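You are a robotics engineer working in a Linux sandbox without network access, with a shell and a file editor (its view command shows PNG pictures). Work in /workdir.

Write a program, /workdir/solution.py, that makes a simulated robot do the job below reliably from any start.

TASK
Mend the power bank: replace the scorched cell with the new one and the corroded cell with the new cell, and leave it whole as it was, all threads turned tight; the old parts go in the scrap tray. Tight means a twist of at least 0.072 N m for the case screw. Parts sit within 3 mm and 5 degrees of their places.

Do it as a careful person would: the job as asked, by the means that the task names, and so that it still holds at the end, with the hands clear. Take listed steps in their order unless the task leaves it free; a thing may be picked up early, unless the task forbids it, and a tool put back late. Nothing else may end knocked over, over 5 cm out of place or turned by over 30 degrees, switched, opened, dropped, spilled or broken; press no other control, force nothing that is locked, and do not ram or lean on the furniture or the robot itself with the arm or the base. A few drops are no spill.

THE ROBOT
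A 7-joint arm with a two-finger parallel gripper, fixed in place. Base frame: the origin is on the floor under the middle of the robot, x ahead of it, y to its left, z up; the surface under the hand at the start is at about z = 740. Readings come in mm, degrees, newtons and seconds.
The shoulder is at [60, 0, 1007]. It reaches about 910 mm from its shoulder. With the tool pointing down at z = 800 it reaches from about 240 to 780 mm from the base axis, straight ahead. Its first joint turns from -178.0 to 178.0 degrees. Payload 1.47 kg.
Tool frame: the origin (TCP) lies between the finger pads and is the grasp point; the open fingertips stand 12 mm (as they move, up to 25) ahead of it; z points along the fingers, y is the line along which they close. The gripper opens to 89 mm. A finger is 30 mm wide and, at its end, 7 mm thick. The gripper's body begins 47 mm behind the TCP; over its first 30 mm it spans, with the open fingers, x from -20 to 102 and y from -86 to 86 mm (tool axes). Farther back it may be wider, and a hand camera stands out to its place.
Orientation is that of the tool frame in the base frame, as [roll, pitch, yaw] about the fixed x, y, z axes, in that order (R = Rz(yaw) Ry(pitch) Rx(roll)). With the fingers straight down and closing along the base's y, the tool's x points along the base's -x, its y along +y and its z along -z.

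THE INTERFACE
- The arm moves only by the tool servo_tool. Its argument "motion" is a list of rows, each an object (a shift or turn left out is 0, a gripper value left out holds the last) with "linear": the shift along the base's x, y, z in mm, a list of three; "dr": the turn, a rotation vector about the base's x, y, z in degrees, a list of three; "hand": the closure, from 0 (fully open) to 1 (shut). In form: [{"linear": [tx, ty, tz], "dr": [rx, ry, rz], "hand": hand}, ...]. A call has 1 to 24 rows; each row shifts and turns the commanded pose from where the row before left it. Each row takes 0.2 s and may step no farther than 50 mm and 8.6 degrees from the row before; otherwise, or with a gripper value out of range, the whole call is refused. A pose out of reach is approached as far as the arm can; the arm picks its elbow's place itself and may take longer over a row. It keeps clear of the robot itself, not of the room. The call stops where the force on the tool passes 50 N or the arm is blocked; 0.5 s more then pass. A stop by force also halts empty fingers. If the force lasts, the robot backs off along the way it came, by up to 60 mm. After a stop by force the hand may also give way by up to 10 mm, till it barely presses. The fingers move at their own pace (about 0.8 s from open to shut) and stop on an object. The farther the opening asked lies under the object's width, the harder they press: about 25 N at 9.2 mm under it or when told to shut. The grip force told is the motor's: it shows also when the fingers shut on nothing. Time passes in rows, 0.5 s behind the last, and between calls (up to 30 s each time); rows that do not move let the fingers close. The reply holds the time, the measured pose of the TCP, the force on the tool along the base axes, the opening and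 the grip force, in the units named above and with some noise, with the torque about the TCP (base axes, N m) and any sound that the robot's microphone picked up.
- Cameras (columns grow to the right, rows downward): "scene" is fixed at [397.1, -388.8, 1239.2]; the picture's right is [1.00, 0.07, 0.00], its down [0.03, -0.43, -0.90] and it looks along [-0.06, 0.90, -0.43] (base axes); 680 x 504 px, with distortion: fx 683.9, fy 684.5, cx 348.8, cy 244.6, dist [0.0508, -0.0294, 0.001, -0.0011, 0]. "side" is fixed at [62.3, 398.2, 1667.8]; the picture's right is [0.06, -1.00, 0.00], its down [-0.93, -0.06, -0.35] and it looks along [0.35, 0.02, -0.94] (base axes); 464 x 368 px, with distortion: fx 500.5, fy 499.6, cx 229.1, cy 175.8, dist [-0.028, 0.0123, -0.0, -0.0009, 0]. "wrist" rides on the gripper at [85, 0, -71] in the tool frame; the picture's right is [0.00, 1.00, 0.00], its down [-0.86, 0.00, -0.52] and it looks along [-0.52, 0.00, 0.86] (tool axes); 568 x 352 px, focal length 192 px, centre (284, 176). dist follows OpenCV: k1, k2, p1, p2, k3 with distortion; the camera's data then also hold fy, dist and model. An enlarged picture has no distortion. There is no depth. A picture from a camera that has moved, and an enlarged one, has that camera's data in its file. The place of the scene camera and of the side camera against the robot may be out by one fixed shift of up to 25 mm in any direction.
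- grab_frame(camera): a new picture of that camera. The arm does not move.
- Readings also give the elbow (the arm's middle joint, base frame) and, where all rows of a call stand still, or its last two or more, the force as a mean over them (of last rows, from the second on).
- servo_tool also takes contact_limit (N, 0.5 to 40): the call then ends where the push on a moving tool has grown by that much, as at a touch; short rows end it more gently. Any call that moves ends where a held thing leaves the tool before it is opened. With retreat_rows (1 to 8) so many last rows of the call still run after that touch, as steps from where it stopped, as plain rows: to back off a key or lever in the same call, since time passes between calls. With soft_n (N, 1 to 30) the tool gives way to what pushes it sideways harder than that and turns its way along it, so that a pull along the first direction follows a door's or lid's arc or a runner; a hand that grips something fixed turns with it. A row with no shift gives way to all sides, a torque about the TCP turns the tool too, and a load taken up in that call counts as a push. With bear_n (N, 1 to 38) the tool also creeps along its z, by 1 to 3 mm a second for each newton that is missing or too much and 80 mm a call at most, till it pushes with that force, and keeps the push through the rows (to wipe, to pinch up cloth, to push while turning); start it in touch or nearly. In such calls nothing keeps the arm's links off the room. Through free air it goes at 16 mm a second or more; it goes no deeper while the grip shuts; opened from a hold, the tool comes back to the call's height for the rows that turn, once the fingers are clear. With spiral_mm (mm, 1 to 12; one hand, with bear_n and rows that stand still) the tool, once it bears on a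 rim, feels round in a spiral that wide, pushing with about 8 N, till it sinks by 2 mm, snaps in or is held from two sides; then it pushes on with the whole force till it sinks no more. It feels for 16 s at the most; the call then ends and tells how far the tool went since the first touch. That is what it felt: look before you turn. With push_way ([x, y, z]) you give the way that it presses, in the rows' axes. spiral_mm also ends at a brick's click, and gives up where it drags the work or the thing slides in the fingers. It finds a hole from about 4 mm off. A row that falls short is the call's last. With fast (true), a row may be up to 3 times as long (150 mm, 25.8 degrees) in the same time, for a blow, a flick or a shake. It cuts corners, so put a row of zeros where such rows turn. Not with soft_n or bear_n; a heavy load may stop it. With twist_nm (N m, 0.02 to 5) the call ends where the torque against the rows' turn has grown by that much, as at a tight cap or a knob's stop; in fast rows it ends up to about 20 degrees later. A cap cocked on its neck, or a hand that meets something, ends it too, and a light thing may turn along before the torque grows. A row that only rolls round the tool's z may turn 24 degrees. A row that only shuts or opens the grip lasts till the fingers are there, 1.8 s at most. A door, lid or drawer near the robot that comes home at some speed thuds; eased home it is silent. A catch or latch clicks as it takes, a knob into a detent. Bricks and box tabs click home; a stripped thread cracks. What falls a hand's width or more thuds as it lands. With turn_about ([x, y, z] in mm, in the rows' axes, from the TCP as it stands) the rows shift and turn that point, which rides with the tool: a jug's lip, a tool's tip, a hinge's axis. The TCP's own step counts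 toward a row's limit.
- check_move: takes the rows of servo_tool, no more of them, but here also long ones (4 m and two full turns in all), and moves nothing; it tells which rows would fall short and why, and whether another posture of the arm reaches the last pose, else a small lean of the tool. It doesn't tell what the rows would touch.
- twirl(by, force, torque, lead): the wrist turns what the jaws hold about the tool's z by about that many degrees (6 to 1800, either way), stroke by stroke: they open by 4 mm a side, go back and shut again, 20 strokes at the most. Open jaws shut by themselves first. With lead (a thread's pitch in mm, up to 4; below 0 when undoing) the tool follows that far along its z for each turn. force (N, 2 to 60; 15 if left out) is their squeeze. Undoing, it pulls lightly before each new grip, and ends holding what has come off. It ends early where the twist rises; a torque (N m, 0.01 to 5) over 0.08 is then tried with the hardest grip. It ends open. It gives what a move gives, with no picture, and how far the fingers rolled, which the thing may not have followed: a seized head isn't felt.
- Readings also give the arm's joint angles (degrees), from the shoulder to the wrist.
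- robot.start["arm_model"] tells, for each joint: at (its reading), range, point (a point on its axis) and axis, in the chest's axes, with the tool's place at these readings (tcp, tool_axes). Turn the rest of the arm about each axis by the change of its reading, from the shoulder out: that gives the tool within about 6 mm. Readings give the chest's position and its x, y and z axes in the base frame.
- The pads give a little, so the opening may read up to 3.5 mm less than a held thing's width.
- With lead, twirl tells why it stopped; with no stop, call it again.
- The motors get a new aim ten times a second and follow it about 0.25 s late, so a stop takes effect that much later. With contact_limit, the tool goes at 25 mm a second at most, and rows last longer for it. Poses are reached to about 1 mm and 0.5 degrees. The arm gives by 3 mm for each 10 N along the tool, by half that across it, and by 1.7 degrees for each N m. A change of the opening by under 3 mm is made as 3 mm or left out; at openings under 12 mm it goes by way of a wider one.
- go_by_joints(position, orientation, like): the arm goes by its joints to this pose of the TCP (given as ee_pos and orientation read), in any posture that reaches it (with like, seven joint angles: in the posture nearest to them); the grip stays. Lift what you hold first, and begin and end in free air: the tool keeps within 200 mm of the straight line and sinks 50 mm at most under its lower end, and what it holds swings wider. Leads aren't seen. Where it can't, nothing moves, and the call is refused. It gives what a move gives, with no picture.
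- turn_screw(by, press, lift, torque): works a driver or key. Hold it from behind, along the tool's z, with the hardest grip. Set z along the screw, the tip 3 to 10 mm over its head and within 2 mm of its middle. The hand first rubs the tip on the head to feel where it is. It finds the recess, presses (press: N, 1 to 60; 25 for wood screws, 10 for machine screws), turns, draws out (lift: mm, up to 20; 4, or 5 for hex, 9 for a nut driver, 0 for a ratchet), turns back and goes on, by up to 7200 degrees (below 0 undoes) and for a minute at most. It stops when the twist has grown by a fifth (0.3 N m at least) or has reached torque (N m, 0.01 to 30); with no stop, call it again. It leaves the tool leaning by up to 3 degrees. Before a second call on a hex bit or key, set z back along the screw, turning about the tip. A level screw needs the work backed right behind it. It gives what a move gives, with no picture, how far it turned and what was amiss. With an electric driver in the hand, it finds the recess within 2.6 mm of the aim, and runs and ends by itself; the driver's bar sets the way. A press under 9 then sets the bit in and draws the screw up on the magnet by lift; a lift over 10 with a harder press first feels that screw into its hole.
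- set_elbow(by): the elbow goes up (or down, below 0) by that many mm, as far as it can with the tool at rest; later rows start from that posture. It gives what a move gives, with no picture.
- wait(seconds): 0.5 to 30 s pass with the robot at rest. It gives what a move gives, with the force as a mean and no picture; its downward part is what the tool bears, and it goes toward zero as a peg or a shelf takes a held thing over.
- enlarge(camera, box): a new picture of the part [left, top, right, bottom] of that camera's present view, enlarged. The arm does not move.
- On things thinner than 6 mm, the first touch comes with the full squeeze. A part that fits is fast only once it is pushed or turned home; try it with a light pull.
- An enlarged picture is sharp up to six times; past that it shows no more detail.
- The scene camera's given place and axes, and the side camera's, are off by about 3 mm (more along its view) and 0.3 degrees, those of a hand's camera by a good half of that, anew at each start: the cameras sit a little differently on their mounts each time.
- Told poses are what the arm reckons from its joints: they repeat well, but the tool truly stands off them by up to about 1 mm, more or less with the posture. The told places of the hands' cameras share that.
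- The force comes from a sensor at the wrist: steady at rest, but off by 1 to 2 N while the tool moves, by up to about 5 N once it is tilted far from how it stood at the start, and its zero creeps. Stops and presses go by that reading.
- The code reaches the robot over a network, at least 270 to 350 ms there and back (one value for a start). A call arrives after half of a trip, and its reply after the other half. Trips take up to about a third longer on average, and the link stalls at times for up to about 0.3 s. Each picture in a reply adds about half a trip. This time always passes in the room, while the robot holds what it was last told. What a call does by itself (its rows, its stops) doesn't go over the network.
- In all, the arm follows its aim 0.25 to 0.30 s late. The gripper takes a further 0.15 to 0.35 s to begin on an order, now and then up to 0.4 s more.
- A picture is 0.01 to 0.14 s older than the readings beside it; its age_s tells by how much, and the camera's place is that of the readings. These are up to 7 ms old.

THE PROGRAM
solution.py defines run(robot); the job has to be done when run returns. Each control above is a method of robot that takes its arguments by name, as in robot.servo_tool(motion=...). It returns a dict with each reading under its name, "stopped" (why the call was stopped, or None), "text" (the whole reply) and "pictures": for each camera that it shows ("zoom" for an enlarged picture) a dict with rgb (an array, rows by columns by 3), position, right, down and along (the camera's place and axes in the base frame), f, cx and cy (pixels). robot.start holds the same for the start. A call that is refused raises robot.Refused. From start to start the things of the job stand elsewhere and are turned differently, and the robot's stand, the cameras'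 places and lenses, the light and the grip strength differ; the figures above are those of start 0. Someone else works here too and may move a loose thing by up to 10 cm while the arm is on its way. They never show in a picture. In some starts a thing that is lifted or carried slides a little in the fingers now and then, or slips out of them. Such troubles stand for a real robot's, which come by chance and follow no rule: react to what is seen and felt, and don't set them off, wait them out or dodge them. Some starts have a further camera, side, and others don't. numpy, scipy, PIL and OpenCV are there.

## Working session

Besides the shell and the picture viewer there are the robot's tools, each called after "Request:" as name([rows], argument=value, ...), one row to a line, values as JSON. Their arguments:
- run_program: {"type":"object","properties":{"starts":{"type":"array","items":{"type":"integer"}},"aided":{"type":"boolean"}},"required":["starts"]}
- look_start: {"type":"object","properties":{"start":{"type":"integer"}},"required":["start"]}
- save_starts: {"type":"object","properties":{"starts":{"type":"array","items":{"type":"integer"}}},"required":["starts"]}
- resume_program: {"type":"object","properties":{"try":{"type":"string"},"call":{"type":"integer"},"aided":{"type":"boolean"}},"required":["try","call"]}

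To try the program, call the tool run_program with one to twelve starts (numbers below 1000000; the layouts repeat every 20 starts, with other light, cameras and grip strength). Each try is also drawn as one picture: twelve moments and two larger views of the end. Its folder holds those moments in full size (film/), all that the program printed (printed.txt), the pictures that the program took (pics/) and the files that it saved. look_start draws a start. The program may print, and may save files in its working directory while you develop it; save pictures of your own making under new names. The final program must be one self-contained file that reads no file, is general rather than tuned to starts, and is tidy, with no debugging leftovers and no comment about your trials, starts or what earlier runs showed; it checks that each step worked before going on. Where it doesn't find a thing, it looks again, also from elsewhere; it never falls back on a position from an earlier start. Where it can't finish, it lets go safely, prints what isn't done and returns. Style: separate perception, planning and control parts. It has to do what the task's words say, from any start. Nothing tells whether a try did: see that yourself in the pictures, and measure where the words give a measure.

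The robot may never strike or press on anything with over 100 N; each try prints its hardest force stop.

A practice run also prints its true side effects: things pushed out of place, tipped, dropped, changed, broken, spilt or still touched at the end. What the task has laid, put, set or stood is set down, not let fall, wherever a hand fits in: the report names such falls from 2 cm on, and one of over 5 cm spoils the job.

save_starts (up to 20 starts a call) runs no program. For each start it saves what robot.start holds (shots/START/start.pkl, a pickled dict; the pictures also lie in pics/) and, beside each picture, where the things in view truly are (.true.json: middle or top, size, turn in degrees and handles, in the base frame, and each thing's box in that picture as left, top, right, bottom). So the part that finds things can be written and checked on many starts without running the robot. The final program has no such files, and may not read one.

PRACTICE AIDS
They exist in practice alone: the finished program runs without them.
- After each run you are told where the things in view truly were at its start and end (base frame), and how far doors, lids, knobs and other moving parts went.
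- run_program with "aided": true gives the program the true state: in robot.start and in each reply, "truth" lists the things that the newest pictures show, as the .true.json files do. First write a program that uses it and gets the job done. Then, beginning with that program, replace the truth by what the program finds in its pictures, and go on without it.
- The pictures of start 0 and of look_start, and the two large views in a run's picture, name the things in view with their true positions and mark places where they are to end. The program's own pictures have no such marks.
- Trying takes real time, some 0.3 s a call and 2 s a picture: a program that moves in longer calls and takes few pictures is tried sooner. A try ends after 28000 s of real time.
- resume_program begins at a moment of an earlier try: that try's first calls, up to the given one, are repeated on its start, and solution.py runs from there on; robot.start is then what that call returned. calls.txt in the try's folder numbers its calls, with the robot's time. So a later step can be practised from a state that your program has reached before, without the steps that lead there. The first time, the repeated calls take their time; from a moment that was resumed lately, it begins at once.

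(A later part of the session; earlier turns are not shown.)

```bash
cd /workdir && cat src/d_planning.py src/e_control.py
```

```text
# ======================================================================================================================
# Planning: reach and routes
# ======================================================================================================================

def wrist_after(wrist, start, goal):
    """The last joint's angle once the tool has gone from start to goal the way round that keeps it nearest 0."""
    swing = wrap(bearing(goal.p - SHOULDER) - bearing(start.p - SHOULDER))
    return wrap(wrist + swing - (goal.yaw - start.yaw))


def route(start, goal, wrist, step, angle=8.0):
    """Poses on the straight line to goal, no more than step and angle apart, and the last joint's angle at the end."""
    end = wrist_after(wrist, start, goal)
    spin = wrist + wrap(bearing(goal.p - SHOULDER) - bearing(start.p - SHOULDER)) - end
    lean = turn_of(turn([0, 0, -spin]) @ goal.R @ start.R.T)
    way = goal.p - start.p
    n = int(np.ceil(max(1, length(way) / step, (abs(spin) + length(lean)) / angle)))
    return [Pose(start.p + t * way, turn([0, 0, t * spin]) @ turn(t * lean) @ start.R)
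            for t in np.arange(1, n + 1) / n], end


def camera_over(point, yaw, z):
    """The upright tool pose at height z that has its camera straight over the point."""
    return Pose.down((*point[:2], z), yaw).nudged((-CAMERA.p[0], 0, 0))


def within(point, radius):
    """The point, drawn in to this distance from the shoulder's axis."""
    out = (point - SHOULDER) * [1, 1, 0]
    return point - unit(out) * max(0.0, length(out) - radius)


def stretch(tool):
    """How far the wrist is from the shoulder."""
    axis = tool.R[:, 2]
    out = tool.p - WRIST_BEHIND * axis - SHOULDER
    return length(out - WRIST_ASIDE * unit(out - (out @ axis) * axis))


def reachable(tool):
    return stretch(tool) < STRETCH and length((tool.p - WRIST_BEHIND * tool.R[:, 2] - SHOULDER)[:2]) > 190


def drawn_in(tool):
    """The pose, shifted towards the robot till the arm reaches it."""
    while stretch(tool) >= STRETCH and length((tool.p - SHOULDER)[:2]) > 300:
        tool = tool.shifted(-3 * unit((tool.p - SHOULDER) * [1, 1, 0]))
    return tool


def circle_round(point, terrain):
    """Four tool poses at one height from which the camera sees a point on the table from four sides."""
    poses = [Pose.down((*point[:2], TABLE + 160), terrain.frame.yaw + yaw).nudged((45, 0, 0))
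             for yaw in range(180, 540, 30)]
    poses = [pose.shifted(unit((pose.p - SHOULDER) * [1, 1, 0]) * max(0, 270 - length((pose.p - SHOULDER)[:2])))
             for pose in poses]
    lift = max(0, *(20 - terrain.clearance(pose, hand_points(WIDEST)) for pose in poses))
    return [drawn_in(pose.raised(lift)) for pose in poses[::3]]


class Terrain:
    """The height of what stands on the table, widened by a margin, on a grid in the fixture's frame."""

    STEP, SIZE = 1.0, 1100

    def __init__(self, bench, without=None, margin=2):
        self.frame = bench.fixture
        heights = np.zeros((self.SIZE, self.SIZE), np.float32)
        blocks = [self.frame.inv()(box.skin()) for box in bench.boxes(without) + bench.backdrop()]
        for corners in sorted(blocks, key=lambda corners: corners[:, 2].max()):
            cv2.fillConvexPoly(heights, cv2.convexHull(self.cells(corners)), float(corners[:, 2].max()))
        self.heights = cv2.dilate(heights, cv2.getStructuringElement(cv2.MORPH_ELLIPSE, (2 * margin + 1,) * 2))

    def cells(self, points):
        return np.clip(np.round(points[:, :2] / self.STEP) + self.SIZE // 2, 0, self.SIZE - 1).astype(np.int32)

    def clearance(self, pose, points):
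        """How far these points, given in the pose's frame, can go straight down."""
        points = (self.frame.inv() * pose)(points)
        column, row = self.cells(points).T
        return float((points[:, 2] - self.heights[row, column]).min())


def detours(frame, start, goal):
    """Ways from start to goal, as lists of stops: straight, and round the front of the fixture."""
    across, front = frame.R[:, 0], -frame.R[:, 1]
    past = np.clip(frame.inv()(goal.p)[0], -115, 115) - frame.inv()(start.p)[0]
    for out, back in product((0, 35, 70), repeat=2):
        yield start.shifted(out * front), goal.shifted(back * front), goal
        if out and not back:
            yield start.shifted(out * front), start.shifted(out * front + past * across), goal


def low_route(terrain, points, start, goal, wrist, margin):
    """Poses that take the points just clear over the terrain to above goal: up, across and down, each only once."""
    options = []
    for stops in detours(terrain.frame, start, goal):
        poses, angle = [start], wrist
        for stop in stops:
            leg, angle = route(poses[-1], stop, angle, 4, 2)
            poses += leg
        floor = np.array([pose.p[2] - terrain.clearance(pose, points) + margin for pose in poses])
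        floor[[0, -1]] = np.maximum(floor[[0, -1]], (start.p[2], goal.p[2]))
        hill = maximum_filter1d(np.minimum(np.maximum.accumulate(floor), np.maximum.accumulate(floor[::-1])[::-1]), 5)
        index = np.arange(len(hill))
        poses = [pose.at_height(z) for pose, z in zip(poses, (hill - 8.0 * np.abs(index[:, None] - index)).max(1))]
        cost = sum(300 + (pose(points[::7])[:, 2].min() - terrain.frame.p[2]) ** 2
                   + 1e5 * (stretch(pose) > STRETCH) for pose in poses)
        options.append((cost, poses, poses[-1].at_height(floor[-1])))
    _, poses, end = min(options, key=lambda option: option[0])
    rows = route(start, poses[0], wrist, 8)[0] + poses[:1]
    for pose, following in zip(poses[1:], poses[2:]):
        if not following.near(rows[-1], 16, 6):
            rows.append(pose)
    return rows + poses[-1:] + route(poses[-1], end, 0, 8)[0]


# ======================================================================================================================
# Planning: holds and places
# ======================================================================================================================

APPROACH = 35.0  # the last stretch to a hold, along the fingers


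class Hold:
    """A way to hold a part: the tool's pose in the part's frame, the width there and the opening to come with."""

    def __init__(self, tool, width, room=12.0):
        self.tool, self.width, self.opening = tool, width, width + room


def from_above(point, yaw, lean=0.0, depth=12.0):
    """The tool with the point between its pads, depth ahead of the TCP, leaned round the line that they close along."""
    return Pose.down(point, yaw).nudged((0, 0, 0), (0, lean, 0)).nudged((0, 0, -depth))


def from_aside(z, lean, reach):
    """The tool leaned against a rod's axis, with the end of its fingers reach beyond that axis at z."""
    corner = (15 * np.sign(round(np.sin(np.radians(2 * lean)), 3)), 0, finger_tip(24))
    return from_above((np.sign(lean) * reach, 0, z), 0, lean, 0).nudged(np.negative(corner))


def holds(part):
    """The ways to hold a part for putting it in, the best first."""
    leans = (0, 4, -4, 8, -8, 14, -14, 22, -22)
    if isinstance(part, Cover):
        return [Hold(from_above((0, 0, 43), yaw), 2 * COVER_HALF[1], 14) for yaw in (180, 0)]
    if isinstance(part, Board):
        return [Hold(from_above((0, 0, 16.3), yaw), COIL_WIDTH) for yaw in (180, 0)]
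    if isinstance(part, Driver):
        return [Hold(from_above((0, 0, 70), 0, lean), HANDLE_WIDTH, 20) for lean in leans]
    return [Hold(from_above((0, 0, 58), 180, lean), 2 * CELL_RADIUS) for lean in leans]


def any_holds(part):
    """All ways to hold a part, also those for a rod that has fallen over."""
    slants = [way * lean for lean in (45, 60, 30, 75, 90) for way in (-1, 1)]
    if isinstance(part, Driver):
        return holds(part) + [Hold(from_aside(72, lean, 12), HANDLE_WIDTH, 20) for lean in slants]
    if isinstance(part, Cell):
        sides = [from_aside(48, lean, 5.8) for lean in slants] + [from_aside(17, wrap(lean + 180), 5.8) for lean in slants]
        ends = [Pose((0, 0, CELL_LENGTH / 2), turn([way, 0, 0])).nudged((x, 0, 5.5 - finger_tip(CELL_LENGTH)))
                for x in (0, 11, -11) for way in (90, -90)]
        return holds(part) + [Hold(pose, 2 * CELL_RADIUS) for pose in sides] + [Hold(pose, CELL_LENGTH) for pose in ends]
    return holds(part)


def spins(part, pose):
    """The poses that are the same as this one for the part."""
    step = 15 if isinstance(part, Cell) else 90 if isinstance(part, Driver) else 360
    return [pose.nudged((0, 0, 0), (0, 0, angle))
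            for angle in sorted(wrap(np.arange(0, 360, step)), key=lambda a: (a % 90 > 0, abs(a)))]


def is_free(tool, hold, terrain):
    """Whether the hand can come to this pose and leave it."""
    stages = (tool, tool.nudged((0, 0, -15)), tool.nudged((0, 0, -APPROACH)))
    return (tool.R[2, 2] < -0.45 and reachable(tool) and reachable(tool.raised(45))
            and all(terrain.clearance(stage, hand_points(hold.opening)) > 0.8 for stage in stages))


def choose_hold(part, choice, places, terrain, failed):
    """The hold that is free, and most upright, both where the part is and at one of the places, or None.

    Returns (hold, the part's pose, place). It keeps away from the grips that have failed.
    """
    def best(hold, poses, avoid=()):
        for pose in sorted(poses, key=lambda pose: round((pose * hold.tool).tilt / 12)):
            if is_free(pose * hold.tool, hold, terrain) and not any(tool.near(pose * hold.tool, 8, 10) for tool in avoid):
                return pose
        return None

    starts, ends = spins(part, part.pose), [pose for place in places for pose in spins(part, place)]
    plans = [(hold, start, end) for hold in choice
             if (start := best(hold, starts, failed)) and (end := best(hold, ends))]
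    return min(plans, key=lambda plan: max(10, *((pose * plan[0].tool).tilt for pose in plan[1:])), default=None)


def table_places(bench, part, half, aside=0.0, count=6):
    """Frames on the bare table for something of this half size, in line with the fixture, the best first.

    They lie near to the part and, as far as there is room, at least aside from the fixture's middle along it.
    """
    points, room = bench.table
    shape, step = points.shape[:2], length(points[0, 1] - points[0, 0])
    points, room = points.reshape(-1, 3), room.ravel()
    for box in bench.boxes(part):
        local = box.pose.inv()(points)
        beyond = np.maximum(np.maximum(box.low - local, local - box.high), 0) @ box.pose.R.T
        room = np.minimum(room, np.linalg.norm(beyond[:, :2], axis=1))
    axis = np.arange(-20, 21) * step
    grid = np.stack(np.meshgrid(axis, axis, [0.0]), -1)[:, :, 0] @ bench.fixture.R
    footprint = np.all(np.abs(grid[..., :2]) <= half, axis=-1).astype('uint8')
    room = cv2.erode(room.reshape(shape).astype(np.float32), footprint).ravel()
    flat = bench.fixture.inv()(points)
    out = np.linalg.norm((points - SHOULDER)[:, :2], axis=1)
    merit = (np.minimum(room, 36) - 0.04 * np.linalg.norm((points - part.middle)[:, :2], axis=1)
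             - 0.15 * np.maximum(aside - np.abs(flat[:, 0]), 0) - 30 * (flat[:, 1] > 0))
    merit[(room < 15) | (out < 240) | (out > 660)] = -np.inf
    places = []
    while len(places) < count and np.isfinite(merit.max()):
        places.append(bench.fixture.nudged(flat[merit.argmax()]))
        merit[np.linalg.norm(points - places[-1].p, axis=1) < 40] = -np.inf
    return places


def lying(part, frame, yaw):
    """A rod's pose when it lies with its middle over the frame's origin and points to yaw in that frame."""
    radius = np.abs(part.skin(Pose())[:, 0]).max()
    return frame * Pose.rod((0, 0, radius), turn([0, 0, yaw])[:, 0]).nudged((0, 0, -part.height / 2))


def stopovers(bench, part, terrain):
    """Lists of places on the table from which a fallen rod is easier to take: standing, then lying handily."""
    if isinstance(part, Cell) and not part.pose.stands():
        yield table_places(bench, part, (20, 20))
    if isinstance(part, Rod):
        slanted = any_holds(part)[len(holds(part))]
        places = [lying(part, frame, yaw) for frame in table_places(bench, part, (40, 30))
                  for yaw in (0, 180, -45, -135, -90)]
        yield [place for place in places
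               if any(is_free(pose * slanted.tool, slanted, terrain) for pose in spins(part, place)[:4])]


def tray_places(bench, cell):
    """Places for a cell in the tray, standing and lying, away from what is in it already."""
    spots = [bench.tray.nudged((x, y, TRAY_FLOOR)) for x, y in ((-22, 0), (22, 0), (0, -18), (0, 18))]
    places = ([Pose(spot.p, bench.fixture.R) for spot in spots]
              + [lying(cell, spot, yaw + way) for spot, yaw in zip(spots, (90, 90, 0, 0)) for way in (0, 180)])
    others = [part.skin(part.pose, 8) for part in bench.parts if part is not cell and bench.in_tray(part)]
    return [place for place in places if all(
        np.linalg.norm((cell.skin(place, 8)[:, None] - other)[..., :2], axis=-1).min() > 15 for other in others)]


# ======================================================================================================================
# Control: the arm and its camera
# ======================================================================================================================

LOOKOUT = TABLE + 335  # TCP height at which the hand is over everything on the table
CLEAR = TABLE + 120    # height at which the empty hand passes over the parts and the screwdriver


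class Arm:
    """Moves the tool. tool is its measured pose, aim the pose that its last order stands for."""

    def __init__(self, robot):
        self.robot = robot
        self.holding = None
        self.read(robot.start)
        self.forget_aim()

    def read(self, reply):
        self.tool = Pose(reply['ee_pos'], Rotation.from_euler('xyz', reply['orientation'], degrees=True).as_matrix())
        self.gap = reply['finger_gap']
        self.force = np.array(reply['contact_force'])
        self.wrist = reply['joint angles'][6]
        self.stopped = reply.get('stopped') or ''

    def call(self, name, **arguments):
        self.read(getattr(self.robot, name)(**arguments))
        if self.stopped:
            self.forget_aim()
        if self.holding and (self.gap < self.holding - 4 or 'left the tool' in self.stopped):
            self.holding = None
            raise Setback('it slipped out of the fingers')

    def forget_aim(self):
        self.aim, self.readings = self.tool, 1

    def learn_aim(self):
        """Averages the joints' sticking out of aim; in free air only."""
        if length(self.tool.p - self.aim.p) > 2.5:
            return self.forget_aim()
        self.readings = min(self.readings + 1, 4)
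        self.aim = Pose(self.aim.p + (self.tool.p - self.aim.p) / self.readings,
                        turn(turn_of(self.tool.R @ self.aim.R.T) / self.readings) @ self.aim.R)

    def follow(self, poses, gap=None, **options):
        """Runs one row for each pose. Returns whether it got through."""
        for first in range(0, len(poses), 24):
            rows = []
            for pose in poses[first:first + 24]:
                shift, spin = np.round(pose.p - self.aim.p, 1), np.round(turn_of(pose.R @ self.aim.R.T), 1)
                self.aim = Pose(self.aim.p + shift, turn(spin) @ self.aim.R)
                rows.append({'linear': shift.tolist(), 'dr': spin.tolist()})
            if gap is not None:
                rows[0]['hand'] = float(np.clip(1 - gap / WIDEST, 0, 1))
            self.call('servo_tool', motion=rows, **options)
            if self.stopped:
                return False
        return True

    def travel(self, poses, gap=None, **options):
        """Follows the poses through free air."""
        if not self.follow(poses, gap, **options):
            raise Setback('the hand met something on its way')
        self.learn_aim()

    def move(self, *goals, step=35.0, gap=None, **options):
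        """Goes through the goals in straight lines, in free air."""
        poses, wrist = [self.aim], self.wrist
        for goal in goals:
            more, wrist = route(poses[-1], goal, wrist, step)
            poses += more + [goal]
        self.travel(poses[1:], gap, **options)

    def go(self, goal, gap=None, height=CLEAR):
        """Takes the empty hand up, across and down to goal."""
        start, hand = self.aim, hand_points(0)
        below = max(pose.p[2] - pose(hand)[:, 2].min() for pose in (start, goal))
        top = max(height + below, min(goal.p[2], start.p[2]))
        if length((goal.p - start.p)[:2]) > 8 or length(turn_of(goal.R @ start.R.T)) > 5:
            if start.p[2] < top - 1:
                self.move(drawn_in(start.at_height(top)))
            return self.move(drawn_in(goal.at_height(max(top, goal.p[2]))), drawn_in(goal), gap=gap)
        self.move(drawn_in(goal), gap=gap)

    def rise(self, height, step=8.0):
        self.move(drawn_in(self.aim.raised(height)), step=step)

    def settle(self, goal, tolerance=0.3, tries=8):
        """Comes to rest at goal. The joints stick, so each new try begins with a short way up and out."""
        for k in range(tries):
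            if length(self.tool.p - goal.p) < tolerance * (1 + k / tries):
                break
            self.move(goal.shifted(turn([0, 0, 137 * k]) @ (2.5, 0, 3 + k % 3)), goal)

    def feel(self, depth, step=0.6):
        """Goes slowly down by this depth or till something pushes back. Returns whether something did."""
        return not self.follow(route(self.aim, self.aim.raised(-depth), self.wrist, step)[0], contact_limit=2.5)

    def spiral(self, width):
        """Bears lightly on what is under the tool and feels round till it sinks in."""
        self.call('servo_tool', motion=[{}] * 3, bear_n=5, spiral_mm=width, push_way=[0, 0, -1])
        self.forget_aim()

    def roll(self, angle, rise=0.0):
        """Turns the tool round its own axis, anticlockwise seen from above."""
        n = int(np.ceil(abs(angle) / 23.5))
        if not self.follow([self.aim.nudged((0, 0, -t * rise), (0, 0, -t * angle)) for t in np.arange(1, n + 1) / n]):
            raise Setback('the hand met something as it turned')

    def open(self, gap):
        self.holding = None
        self.call('servo_tool', motion=[{'hand': float(np.clip(1 - gap / WIDEST, 0, 1))}])

    def shut(self, width, tolerance=2.5):
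        """Shuts the fingers on something of this width."""
        self.open(0)
        if abs(self.gap - width) > tolerance:
            raise Setback(f'the fingers shut to {self.gap:.0f} mm, not to {width:.0f}')

    def grasp(self, width):
        """Shuts the fingers on a part and watches it from then on."""
        self.shut(width, 2.5 + width / 20)
        self.holding = self.gap

    def rest(self):
        self.call('wait', seconds=0.5)


class Eyes:
    """Takes pictures with the hand camera and knows how its told place, its mount and its colours are off."""

    SIZE, FOCAL = np.array([568.0, 352.0]), 192.0

    def __init__(self, arm):
        self.arm = arm
        self.errors, self.mount, self.white = [], np.zeros(6), None

    def view(self, picture):
        told, nominal = told_camera(picture), self.arm.tool * CAMERA
        self.errors.append([*(told.p - nominal.p), *turn_of(told.R @ nominal.R.T)])
        error = np.median(self.errors, axis=0)
        camera = Pose(told.p - error[:3], turn(-error[3:]) @ told.R)
        tool = camera * CAMERA.inv()
        return View(picture, camera.nudged(self.mount[:3], self.mount[3:]), self.white,
                    gripper_boxes(tool, self.arm.gap), tool)

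    def wide(self):
        return self.view(self.arm.robot.grab_frame(camera='wrist')['pictures']['wrist'])

    def close(self, points, margin=8.0):
        """A picture enlarged to the points."""
        local = (self.arm.tool * CAMERA).inv()(points).reshape(-1, 3)
        depth = np.maximum(local[:, 2:], 20)
        low = self.SIZE / 2 + self.FOCAL * ((local[:, :2] - margin) / depth).min(0)
        high = self.SIZE / 2 + self.FOCAL * ((local[:, :2] + margin) / depth).max(0)
        half = self.SIZE / 2 * np.clip(((high - low) / self.SIZE).max(), 1 / 6, 1)
        if half[0] > 0.45 * self.SIZE[0]:
            return self.wide()
        middle = np.clip((low + high) / 2, half, self.SIZE - half)
        reply = self.arm.robot.enlarge(camera='wrist', box=[*(middle - half).tolist(), *(middle + half).tolist()])
        return self.view(reply['pictures']['zoom'])

    def far(self):
        """New pictures of the fixed cameras."""
        robot = self.arm.robot
        pictures = [robot.grab_frame(camera=name)['pictures'][name]
                    for name in ('scene', 'side') if name in robot.start['pictures']]
        return [View(picture, told_camera(picture)) for picture in pictures]
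```

```bash
cd /workdir && sed -n 1,300p src/f_skills.py
```

```text
# ======================================================================================================================
# Control: looking for things
# ======================================================================================================================

def over(frame, x, y, z, yaw=90):
    """The upright tool at a place given in a frame."""
    return frame * Pose.down((x, y, z), yaw)


class Scout:
    """Takes the hand camera to where it sees things, and notes them on the bench."""

    def __init__(self, arm):
        self.arm, self.eyes = arm, Eyes(arm)
        self.bench = Bench(self.locate())

    def locate(self):
        """Finds the fixture: from the fixed cameras first, then from above."""
        def places():
            yield from (pose.p for pose in fixture_candidates(self.eyes.far() + [self.eyes.wide()]))
            yield from (SHOULDER + turn([0, 0, a]) @ (480, 0, 0) for a in (30, -10, 70, -50))

        for near in places():
            near = within(near, 600)
            self.arm.go(camera_over(near, bearing(near - SHOULDER), LOOKOUT), WIDEST, LOOKOUT - 25)
            view = self.eyes.wide()
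            frame = find_fixture(view, near)
            if frame:
                self.eyes.white = table_white(view, frame)
                return frame
        raise Trouble('the power bank is not to be found')

    def overviews(self):
        """Pictures of the whole bench, each from another place."""
        for x, y in ((0, -20), (-160, 70), (160, 70), (-160, -100), (160, -100)):
            self.arm.go(over(self.bench.fixture, x, y, LOOKOUT - TABLE), WIDEST)
            yield self.eyes.wide()

    def survey(self):
        bench = self.bench
        for view in self.overviews():
            bench.table = bench.table or bare_table(view, bench.fixture)
            bench.holder = bench.holder or spot_holder(view, bench.fixture)
            bench.tray = bench.tray or find_tray(view, bench.fixture, 420)
            if bench.holder and bench.tray:
                return
        raise Trouble('the new cells or the scrap tray are not to be found')

    def calibrate(self):
        """Calibrates the hand camera on the closed bank and feels the height of the cover."""
        arm, bench, views = self.arm, self.bench, []
        for yaw in (90, 180, 0):
            arm.go(over(bench.case, 0, 0, 170, yaw))
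            views.append(self.eyes.close(np.vstack([Box.upright(bench.case, FIXTURE_HALF, FIXTURE_TOP, 20).skin(),
                                                    Box.upright(bench.case, COVER_HALF, COVER_TOP, 90).skin()]), 6))
        cameras = [view.camera for view in views]
        _, fixture, case, _ = calibrate(views, cameras, bench.fixture, 3.0)
        top = COVER_TOP + finger_tip(15)
        arm.go(over(case, 0, 0, top + 10), 15)
        touched = arm.feel(20)
        fixture = fixture.at_height(arm.tool.p[2] - top)
        arm.rise(10)
        self.eyes.mount, bench.fixture, bench.case, share = calibrate(views, cameras, fixture, LEVEL)
        if not touched or share < 0.5:
            raise Trouble('the power bank does not look as it should')
        bench.holder, bench.tray = (pose.at_height(bench.fixture.p[2]) for pose in (bench.holder, bench.tray))

    def look_at_holder(self):
        bench = self.bench
        for x, y in ((0, -90), (0, -60), (-30, -45), (30, -75)):
            near = bench.holder
            self.arm.go(over(near, x, y, 190))
            holder = find_holder(self.eyes.close(Box.upright(near, (80, 90), HOLDER_TOP).skin()), near)
            bench.holder = holder or near
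            if holder and length(holder.p - near.p) < 5:
                return
        raise Trouble('the block with the new cells is not to be found')

    def look_at_case(self):
        bench = self.bench
        for x, y in ((0, -60), (-20, -40), (20, -75)):
            self.arm.go(over(bench.case, x, y, 150))
            case = find_case(self.eyes.close(Box.upright(bench.case, CASE_HALF, STANDOFF_TOP, POST_TOP).skin()),
                             bench.case)
            if case:
                bench.case = case
                return
        raise Trouble('the open case does not look as it should')

    def look_at_cells(self, wanted):
        """The kinds of the cells in the sockets, from the first side from which they seem as wanted(kinds)."""
        case = self.bench.case
        for x, yaw in ((0, 90), (0, -90), (25, 90)):
            self.arm.go(over(case, x, 0, 150, yaw))
            kinds = cell_kinds(self.eyes.close(Box.upright(case, (55, 10), POST_TOP, DECK).skin()), self.bench)
            if wanted(kinds):
                return kinds
        raise Trouble(f'the cells in the case seem to be {kinds}')

    def look_at_cover(self, cover):
        """Measures the cover on the case, and the case by it."""
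        for x, y in ((0, -50), (20, -30)):
            self.arm.go(over(cover.pose, x, y, 120))
            if self.sight(cover):
                self.bench.case = Pose.level(cover.pose.p, cover.pose.yaw).at_height(self.bench.fixture.p[2])
                return
        raise Trouble('the cover does not sit on the case')

    def glance_at_tray(self, cells):
        """Looks for the tray from where the hand is; cells in it go along. Returns whether it was seen."""
        bench = self.bench
        tray = find_tray(self.eyes.wide(), bench.tray, 130)
        if tray and length(tray.p - bench.tray.p) > 6:
            for cell in filter(bench.in_tray, cells):
                cell.pose = tray * bench.tray.inv() * cell.pose
            bench.tray = tray
        return tray is not None

    def look_at_tray(self, cells):
        for x, y in ((0, -70), (80, -100), (-80, -100)):
            self.arm.go(over(Pose(self.bench.tray.p, self.bench.fixture.R), x, y, 240))
            if self.glance_at_tray(cells):
                return
        raise Trouble('the scrap tray is not to be found')

    def look_at_driver(self, driver):
        """Measures how the screwdriver leans in its hole. Returns whether it stands there."""
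        holder = self.bench.holder
        hole, yaw = holder((*DRIVER_HOLE, (HOLDER_FLOOR + HOLDER_TOP) / 2)), holder.yaw + 90
        cap = holder((*DRIVER_HOLE, HOLDER_FLOOR + CAP))
        for _ in range(2):
            self.arm.go(camera_over(cap, yaw, TABLE + 150), HANDLE_WIDTH + 20)
            found = find_cap(self.eyes.close(cap, 40), cap, yaw)
            if not found or length((found.p - hole)[:2]) > 12:
                return False
            cap = found.p
        lean = np.degrees(np.cross(UP, unit(cap - hole)))
        driver.pose = Pose(hole - (HOLDER_TOP - HOLDER_FLOOR) / 2 * UP, found.R).swung(lean, hole)
        return True

    def sight(self, part):
        """Measures a part anew from where the hand is. Returns whether it is about where it was thought to be."""
        pose = find_resting([self.eyes.close(part.skin(part.pose), 10)], part, part.pose, self.bench.boxes(part))
        part.pose = pose or part.pose
        return pose is not None

    def in_hand(self, part, held):
        """A held part's pose in the tool's frame, which was held when last known, or None."""
        pose = self.arm.tool * held
        view = self.eyes.close(np.vstack([part.skin(pose), part.skin(pose.raised(-15))]))
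        return find_held(view, part, held, self.bench.boxes(part))

    def circle(self, point, picture):
        """Takes a picture from each of four sides of a point."""
        views = []
        for pose in circle_round(point, Terrain(self.bench)):
            with suppress(Setback):
                self.arm.go(pose, WIDEST)
            views.append(picture())
        return views

    def suspects(self, part):
        """Poses at which a lost part may be: round where it was last, back in its hole, then all over the bench."""
        for k, near in enumerate([part.middle, *self.bench.fixture([(0, -60, 0), (-230, 0, 0), (230, -30, 0)])]):
            spots = spot_part(self.circle(near, self.eyes.wide), part, near, self.bench, 180, 3.0)
            yield from (pose for score, pose in spots[:2] if score > 0.58)
            if k == 0:
                yield part.rested
            yield from (pose for score, pose in spots[:2] if 0.4 < score <= 0.58)

    def hunt(self, part):
        """Finds a part that is not where it was."""
        for suspect in self.suspects(part):
            near = suspect((0, 0, part.height / 2))
            views = self.circle(near, lambda: self.eyes.close(part.skin(suspect), 25))
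            pose = (suspect is part.rested and find_resting(views, part, suspect, self.bench.boxes(part))
                    or find_fallen(views, part, near, self.bench))
            if pose:
                part.pose, part.lost = pose, False
                return
        raise Trouble(f'the {part.name} is not to be found')


# ======================================================================================================================
# Control: moving parts
# ======================================================================================================================

class Carrier:
    """Picks parts up and puts them down. held is the part's pose in the tool's frame."""

    def __init__(self, scout):
        self.scout, self.arm, self.bench = scout, scout.arm, scout.bench
        self.hold = self.held = None
        self.failed = []

    def persist(self, part, step):
        """Does a step with a part, and after a setback finds the part again and starts the step anew."""
        for _ in range(8):
            try:
                if part.lost:
                    self.scout.hunt(part)
                return step()
            except Setback as setback:
                print(f'The {part.name}: {setback}.')
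                self.let_go(part)
                part.lost = True
        raise Trouble(f'the {part.name} could not be handled')

    def over_part(self, part, tool):
        """The tool raised, if need be, till the hand clears the part."""
        return tool.raised(max(0, part.skin(part.pose)[:, 2].max() + 15 - tool(hand_points(0))[:, 2].min()))

    def pick(self, part, places, choice):
        """Takes the part in a hold of this choice that suits one of the places, and returns that place.

        Where there is none, it first sets the part down in a handier way.
        """
        for _ in range(4):
            terrain = Terrain(self.bench, part)
            plan = choose_hold(part, choice, places, terrain, self.failed)
            if plan:
                return self.take(part, *plan)
            plan = next(filter(None, (choose_hold(part, any_holds(part), stops, terrain, self.failed)
                                      for stops in stopovers(self.bench, part, terrain))), None)
            if not plan:
                break
            self.set_down(part, self.take(part, *plan))
            self.scout.hunt(part)
        self.failed.clear()
        raise Setback('there is no way to grip it')

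    def take(self, part, hold, pose, place):
        """Grips the part and lifts it a little. Returns the place."""
        arm, self.hold, part.pose, part.rested = self.arm, hold, pose, pose
        self.failed.append(pose * hold.tool)
        arm.go(self.over_part(part, (pose * hold.tool).nudged((0, 0, -APPROACH))), hold.opening)
        if pose.stands(0.5) and not isinstance(part, Driver) and not self.scout.sight(part):
            self.failed.pop()
            raise Setback('it is not where it was')
        grip, empty = part.pose * hold.tool, arm.force[2]
        start = grip.nudged((0, 0, -APPROACH))
        arm.move(start.at_height(arm.aim.p[2]))
        arm.move(start, grip.nudged((0, 0, -3)), step=5, contact_limit=4)
        arm.move(grip)
        arm.grasp(hold.width)
        self.failed.pop()
        self.held = hold.tool.inv().shifted(arm.tool.inv()(grip.p) * [1, 0, 1])
        arm.rise(7, 3)
        if isinstance(part, Cover) and empty - arm.force[2] > 2.0:
            arm.feel(10)
            self.release(part, part.pose)
            raise Stuck('the cover does not come off')
        return place

    def carry(self, part, place, margin=12.0):
        """Takes the held part low over the bench to a little above the place."""
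        arm = self.arm
        points = np.vstack([part.skin(self.held, 4), hand_points(arm.gap)])
        arm.travel(low_route(Terrain(self.bench, part), points, arm.aim, place * self.held.inv(), arm.wrist, margin))

    def check_grip(self, part):
        """Looks whether the part has slid in the fingers."""
        seen = self.scout.in_hand(part, self.held)
        if seen is None:
            self.arm.rest()
            raise Setback('it has moved too far in the fingers')
        if np.abs(part.skin(seen) - part.skin(self.held)).max() > 2:
            self.held = seen

    def lower(self, part, place, slack, check):
        """Lowers the part till it bears. Where that is too early, it checks the grip and feels round for the way in."""
        arm = self.arm
        for width in (0, 4, 4, 7):
            self.carry(part, place)
            goal = place * self.held.inv()
            arm.move(goal.at_height(arm.aim.p[2]))
            if not arm.feel(arm.aim.p[2] - goal.p[2] + 8, 1.2):
                raise Setback('nothing bears it')
            if width and arm.tool.p[2] - goal.p[2] > slack:
                arm.spiral(width)
            if arm.tool.p[2] - goal.p[2] <= slack:
                return
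            arm.rise(5)
            check(part)
        raise Setback('it does not go into its place')

    def release(self, part, place):
        self.arm.open(self.hold.opening)
        part.pose, part.rested, self.held = place, place, None
        self.arm.move(drawn_in(self.over_part(part, self.arm.aim)), step=8)

    def put(self, part, place, slack=2.5):
        self.lower(part, place, slack, self.check_grip)
        self.release(part, place)
        if not self.scout.sight(part):
            raise Setback('it did not stay where it was put')

    def set_down(self, part, place):
        """Puts the held part on the table."""
        self.carry(part, place.raised(15))
```

```bash
cd /workdir && sed -n 300,520p src/f_skills.py; cat src/g_job.py
```

```text
        self.carry(part, place.raised(15))
        self.check_grip(part)
        self.lower(part, place, 5, self.check_grip)
        self.release(part, place)

    def let_go(self, part):
        """Frees the hand. What it still holds is set down first; the screwdriver at a slant, so that it lies down."""
        arm = self.arm
        with suppress(Setback):
            for place in table_places(self.bench, part, (60, 30), count=1) if arm.holding else ():
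                slanted = Pose.down(place.p, place.yaw).nudged((0, 0, 0), (0, 55, 0))
                pose = (slanted if isinstance(part, Driver) else arm.tool) * self.held
                self.carry(part, pose.shifted(place.p - 100 * UP - pose((0, 0, part.height / 2))))
        with suppress(Setback):
            if arm.holding:
                arm.feel(arm.tool.p[2] - TABLE, 1.2)
        if self.held:
            part.pose, self.held = arm.tool * self.held, None
        if self.hold:
            arm.open(max(arm.gap, self.hold.opening))
        arm.rise(max(10, CLEAR + 25 - arm.tool.p[2]))

    def park(self, part):
        """Sets the cover or the board aside on the table."""
        def step():
            self.set_down(part, self.pick(part, table_places(self.bench, part, part.half, 150), holds(part)))
            if not self.scout.sight(part):
                raise Setback('it did not stay where it was put')

        self.persist(part, step)

    def scrap(self, cell, others):
        """Puts a cell in the tray."""
        def step():
            if self.bench.in_tray(cell):
                return
            self.scout.look_at_tray(others)
            place = self.pick(cell, tray_places(self.bench, cell), any_holds(cell))
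            for _ in range(3):
                tray = self.bench.tray
                self.carry(cell, place.raised(TRAY_TOP + 6))
                if not self.scout.glance_at_tray(others):
                    raise Setback('the tray is gone')
                if self.bench.tray is tray:
                    break
                place = Pose((self.bench.tray * tray.inv())(place.p), place.R)
            self.put(cell, place, 20)

        self.persist(cell, step)

    def mount(self, part, x, z):
        """Puts a part in its place in the case, given in the case's frame. The grip is checked in front of it."""
        def step():
            self.scout.look_at_case()
            place = self.pick(part, [self.bench.case.nudged((x, 0, z))], holds(part))
            self.carry(part, place.shifted(self.bench.case.R @ (0, -58, 50 - z)))
            self.check_grip(part)
            self.put(part, place)

        self.persist(part, step)


# ======================================================================================================================
# Control: the screws
# ======================================================================================================================

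class Screws:
    """Turns the two screws of the cover: with the fingers while they run freely, with the screwdriver where not."""

    STROKE, TIGHT = 240.0, 0.2

    def __init__(self, carrier, cover, driver):
        self.carrier, self.scout, self.arm, self.bench = carrier, carrier.scout, carrier.arm, carrier.bench
        self.cover, self.driver = cover, driver

    def above(self, x, z):
        """The tool over a screw with its wrist in the middle of its range and its fingertips z over the cover."""
        goal = over(self.bench.case, x, 0, COVER_TOP + z)
        return goal.nudged((0, 0, 0), (0, 0, -wrist_after(self.arm.wrist, self.arm.aim, goal)))

    def height(self, x):
        """How far a screw stands out of its seat, by touch."""
        seated = self.above(x, HEAD_HEIGHT + finger_tip(0))
        self.arm.go(seated.raised(THREAD + 7), 0, COVER_TOP + TABLE + 12)
        self.arm.feel(THREAD + 9)
        height = self.arm.tool.p[2] - seated.p[2]
        self.arm.rise(10)
        return height

    def twiddle(self, x, way, height, strokes):
        """Turns a screw that stands out by height with the fingers: way 1 undoes it, -1 does it up."""
        arm, lead = self.arm, way * PITCH * self.STROKE / 360
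        levels = np.clip(height - 1.8 + lead * np.arange(strokes), 0.4, 3.0)
        goal = self.above(x, finger_tip(HEAD_WIDTH))
        arm.go(goal.raised(16), 16, COVER_TOP + TABLE + 12)
        arm.move(goal.raised(levels[0] + 2), step=4, contact_limit=4)
        arm.move(goal.raised(levels[0]))
        arm.settle(goal.raised(levels[0]))
        for k, level in enumerate(levels):
            arm.roll(-way * self.STROKE / (1 if k else 2), goal.p[2] + level - arm.aim.p[2])
            before = arm.force
            arm.shut(HEAD_WIDTH)
            arm.roll(way * self.STROKE, 0.6 * lead)
            push = (arm.force - before) * [1, 1, 0]
            arm.open(15)
            if length(push) > 1.5:
                arm.move(arm.aim.shifted(min(0.15, 0.7 / length(push)) * push))
        arm.rise(16, 5)

    def by_hand(self, x, way, height):
        """Turns a screw till it is free or seated. Returns how far it still has to go."""
        end = THREAD if way > 0 else 0.0
        for _ in range(3):
            before, strokes = height, abs(end - height) / PITCH * 360 / self.STROKE
            try:
                self.twiddle(x, way, height, max(1, int(strokes + 1.8 if way > 0 else strokes)))
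            except Setback as setback:
                print(f'A screw: {setback}.')
                self.arm.open(16)
                self.arm.rise(20, 5)
                self.scout.look_at_cover(self.cover)
                before = -way * THREAD + end
            height = self.height(x)
            if way * (end - height) < 0.7 or way * (height - before) < 0.7:
                break
        return way * (end - height)

    def undo(self):
        for x in SCREWS:
            left = self.by_hand(x, 1, 0.0)
            if left > 1.5:
                self.with_driver([x], -1)
                left = self.by_hand(x, 1, THREAD - left)
            if left > 1.5:
                raise Trouble('a screw does not come undone')

    def do_up(self):
        self.scout.look_at_cover(self.cover)
        for x in SCREWS:
            self.by_hand(x, -1, THREAD)
        self.with_driver(SCREWS, 1)

    def upright(self, x, z):
        """The screwdriver's pose with its tip z over the cover, and the hand camera looking along the cover."""
        return self.bench.case.nudged((x, 0, COVER_TOP + z), (0, 0, 180))

    def measure_tip(self, driver):
        """Finds the held screwdriver's tip: how far out by a touch on the cover, and where across in a picture."""
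        arm, carrier, pads = self.arm, self.carrier, np.array([0, 0, 12.0])
        for x in (0, -8, 8):
            carrier.carry(driver, self.upright(x, 10), 28)
            if not arm.feel(45, 1.0):
                raise Setback('its tip is not to be felt')
            reach = (arm.tool.inv() * self.bench.case)((x, 0, COVER_TOP))[2]
            arm.rise(3)
            tip = find_tip(self.scout.eyes.close(arm.tool((0, 0, reach)), 18), reach)
            if tip is not None:
                lean = np.degrees(np.cross(carrier.held.R[:, 2], unit(pads - tip)))
                carrier.held = Pose(tip, turn(lean) @ carrier.held.R)
                return
        raise Setback('its tip is not to be seen')

    def drive(self, x, way):
        """Tightens a screw (way 1) or breaks it loose (way -1) with the held screwdriver."""
        arm, carrier = self.arm, self.carrier
        for k in range(6):
            if k:
                self.measure_tip(self.driver)
            start = self.upright(x, HEAD_HEIGHT + 7)
            carrier.carry(self.driver, start)
            goal = start * carrier.held.inv()
            arm.move(goal, step=5)
            arm.settle(goal, 0.4)
            arm.call('turn_screw', by=720 if way > 0 else -150, press=10, lift=4, torque=self.TIGHT * (1.5 - way / 2))
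            arm.forget_aim()
            tip = self.upright(x, HEAD_HEIGHT - RECESS).inv()((arm.tool * carrier.held).p)
            tight = 'twist' in arm.stopped and tip[2] < 1.6 and length(tip[:2]) < 4
            arm.rise(15, 3)
            if tight or way < 0:
                return
        raise Trouble('a screw does not get tight')

    def with_driver(self, screws, way):
        """Fetches the screwdriver, drives the screws and puts it back."""
        carrier, driver, left = self.carrier, self.driver, list(screws)
        hole = self.bench.holder.nudged((*DRIVER_HOLE, HOLDER_FLOOR), (0, 0, 100))

        def put_back(place, check):
            carrier.lower(driver, place, 5, check)
            carrier.release(driver, place)
            if not self.scout.look_at_driver(driver):
                raise Setback('it did not stay in its hole')

        def step():
            if length(driver.pose.p - hole.p) > 15:
                place = carrier.pick(driver, [hole], any_holds(driver))
                carrier.carry(driver, place.raised(HOLDER_TOP + 10))
                carrier.check_grip(driver)
                put_back(place, carrier.check_grip)
            if not left:
                return
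            self.scout.look_at_cover(self.cover)
            if not self.scout.look_at_driver(driver):
                raise Setback('it is not in its hole')
            carrier.pick(driver, [self.upright(0, 10)], holds(driver))
            home = Pose.level(hole.p, driver.pose.yaw)
            self.measure_tip(driver)
            while left:
                self.drive(left[0], way)
                left.pop(0)
            self.measure_tip(driver)
            put_back(home, self.measure_tip)

        carrier.persist(driver, step)


# ======================================================================================================================
# The job
# ======================================================================================================================

class Job:
    def __init__(self, robot):
        self.arm = Arm(robot)
        self.steps = [('finding the things', self.prepare),
                      ('opening the case', self.open_case),
                      ('replacing the scorched cell', lambda: self.replace('scorched')),
                      ('replacing the corroded cell', lambda: self.replace('corroded')),
                      ('closing the case', self.close_case),
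                      ('tightening the screws', lambda: self.screws.do_up()),
                      ('the last check', self.check)]
        self.scout = self.bench = self.carrier = self.screws = self.cover = self.board = None
        self.kinds, self.cells, self.spares, self.scrapped = [], [], [], []

    def prepare(self):
        self.scout = scout = Scout(self.arm)
        self.bench = bench = scout.bench
        self.carrier = Carrier(scout)
        scout.survey()
        scout.calibrate()
        scout.look_at_holder()
        self.cover = bench.add(Cover('cover', bench.case.raised(DECK)))
        self.board = bench.add(Board('board', bench.case.raised(POST_TOP)))
        self.cells = [bench.add(Cell('cell', bench.socket(x))) for x in SOCKETS]
        self.spares = [bench.add(Cell('new cell', bench.holder.nudged((*hole, HOLDER_FLOOR)))) for hole in CELL_HOLES]
        driver = bench.add(Driver('screwdriver', bench.holder.nudged((*DRIVER_HOLE, HOLDER_FLOOR), (0, 0, 90))))
        self.screws = Screws(self.carrier, self.cover, driver)

    def open_case(self):
        self.screws.undo()
        try:
            self.carrier.park(self.cover)
        except Stuck:
            self.scout.look_at_cover(self.cover)
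            for x in SCREWS:
                self.screws.by_hand(x, 1, THREAD - 2)
            self.carrier.park(self.cover)
        self.carrier.park(self.board)
        self.scout.look_at_case()
        self.kinds = self.scout.look_at_cells(lambda kinds: kinds.count('scorched') == kinds.count('corroded') == 1)

    def replace(self, kind):
        k = self.kinds.index(kind)
        old, new = self.cells[k], self.spares.pop(0)
        old.name, old.colour, old.pose = f'{kind} cell', 'dull', self.bench.socket(SOCKETS[k])
        self.carrier.scrap(old, self.scrapped)
        self.scrapped.append(old)
        self.carrier.mount(new, SOCKETS[k], SOCKET_FLOOR)

    def close_case(self):
        self.scout.look_at_cells(lambda kinds: all(kind == 'good' for kind in kinds))
        self.carrier.mount(self.board, 0, POST_TOP)
        self.carrier.mount(self.cover, 0, DECK)

    def check(self):
        self.scout.look_at_cover(self.cover)

    def withdraw(self):
        """Takes the hand clear of everything."""
        arm = self.arm
        with suppress(Setback):
            if arm.holding:
                arm.feel(arm.tool.p[2] - TABLE, 1.2)
        with suppress(Setback):
            arm.open(min(WIDEST, arm.gap + 12))
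            arm.rise(max(10, TABLE + 230 - arm.tool.p[2]), 12)

    def mend(self):
        try:
            while self.steps:
                self.steps[0][1]()
                self.steps.pop(0)
        except (Trouble, Setback, self.arm.robot.Refused) as trouble:
            print(f'Stopped: {trouble}. Not done: {", ".join(name for name, _ in self.steps)}.')
        self.withdraw()


def run(robot):
    Job(robot).mend()
```

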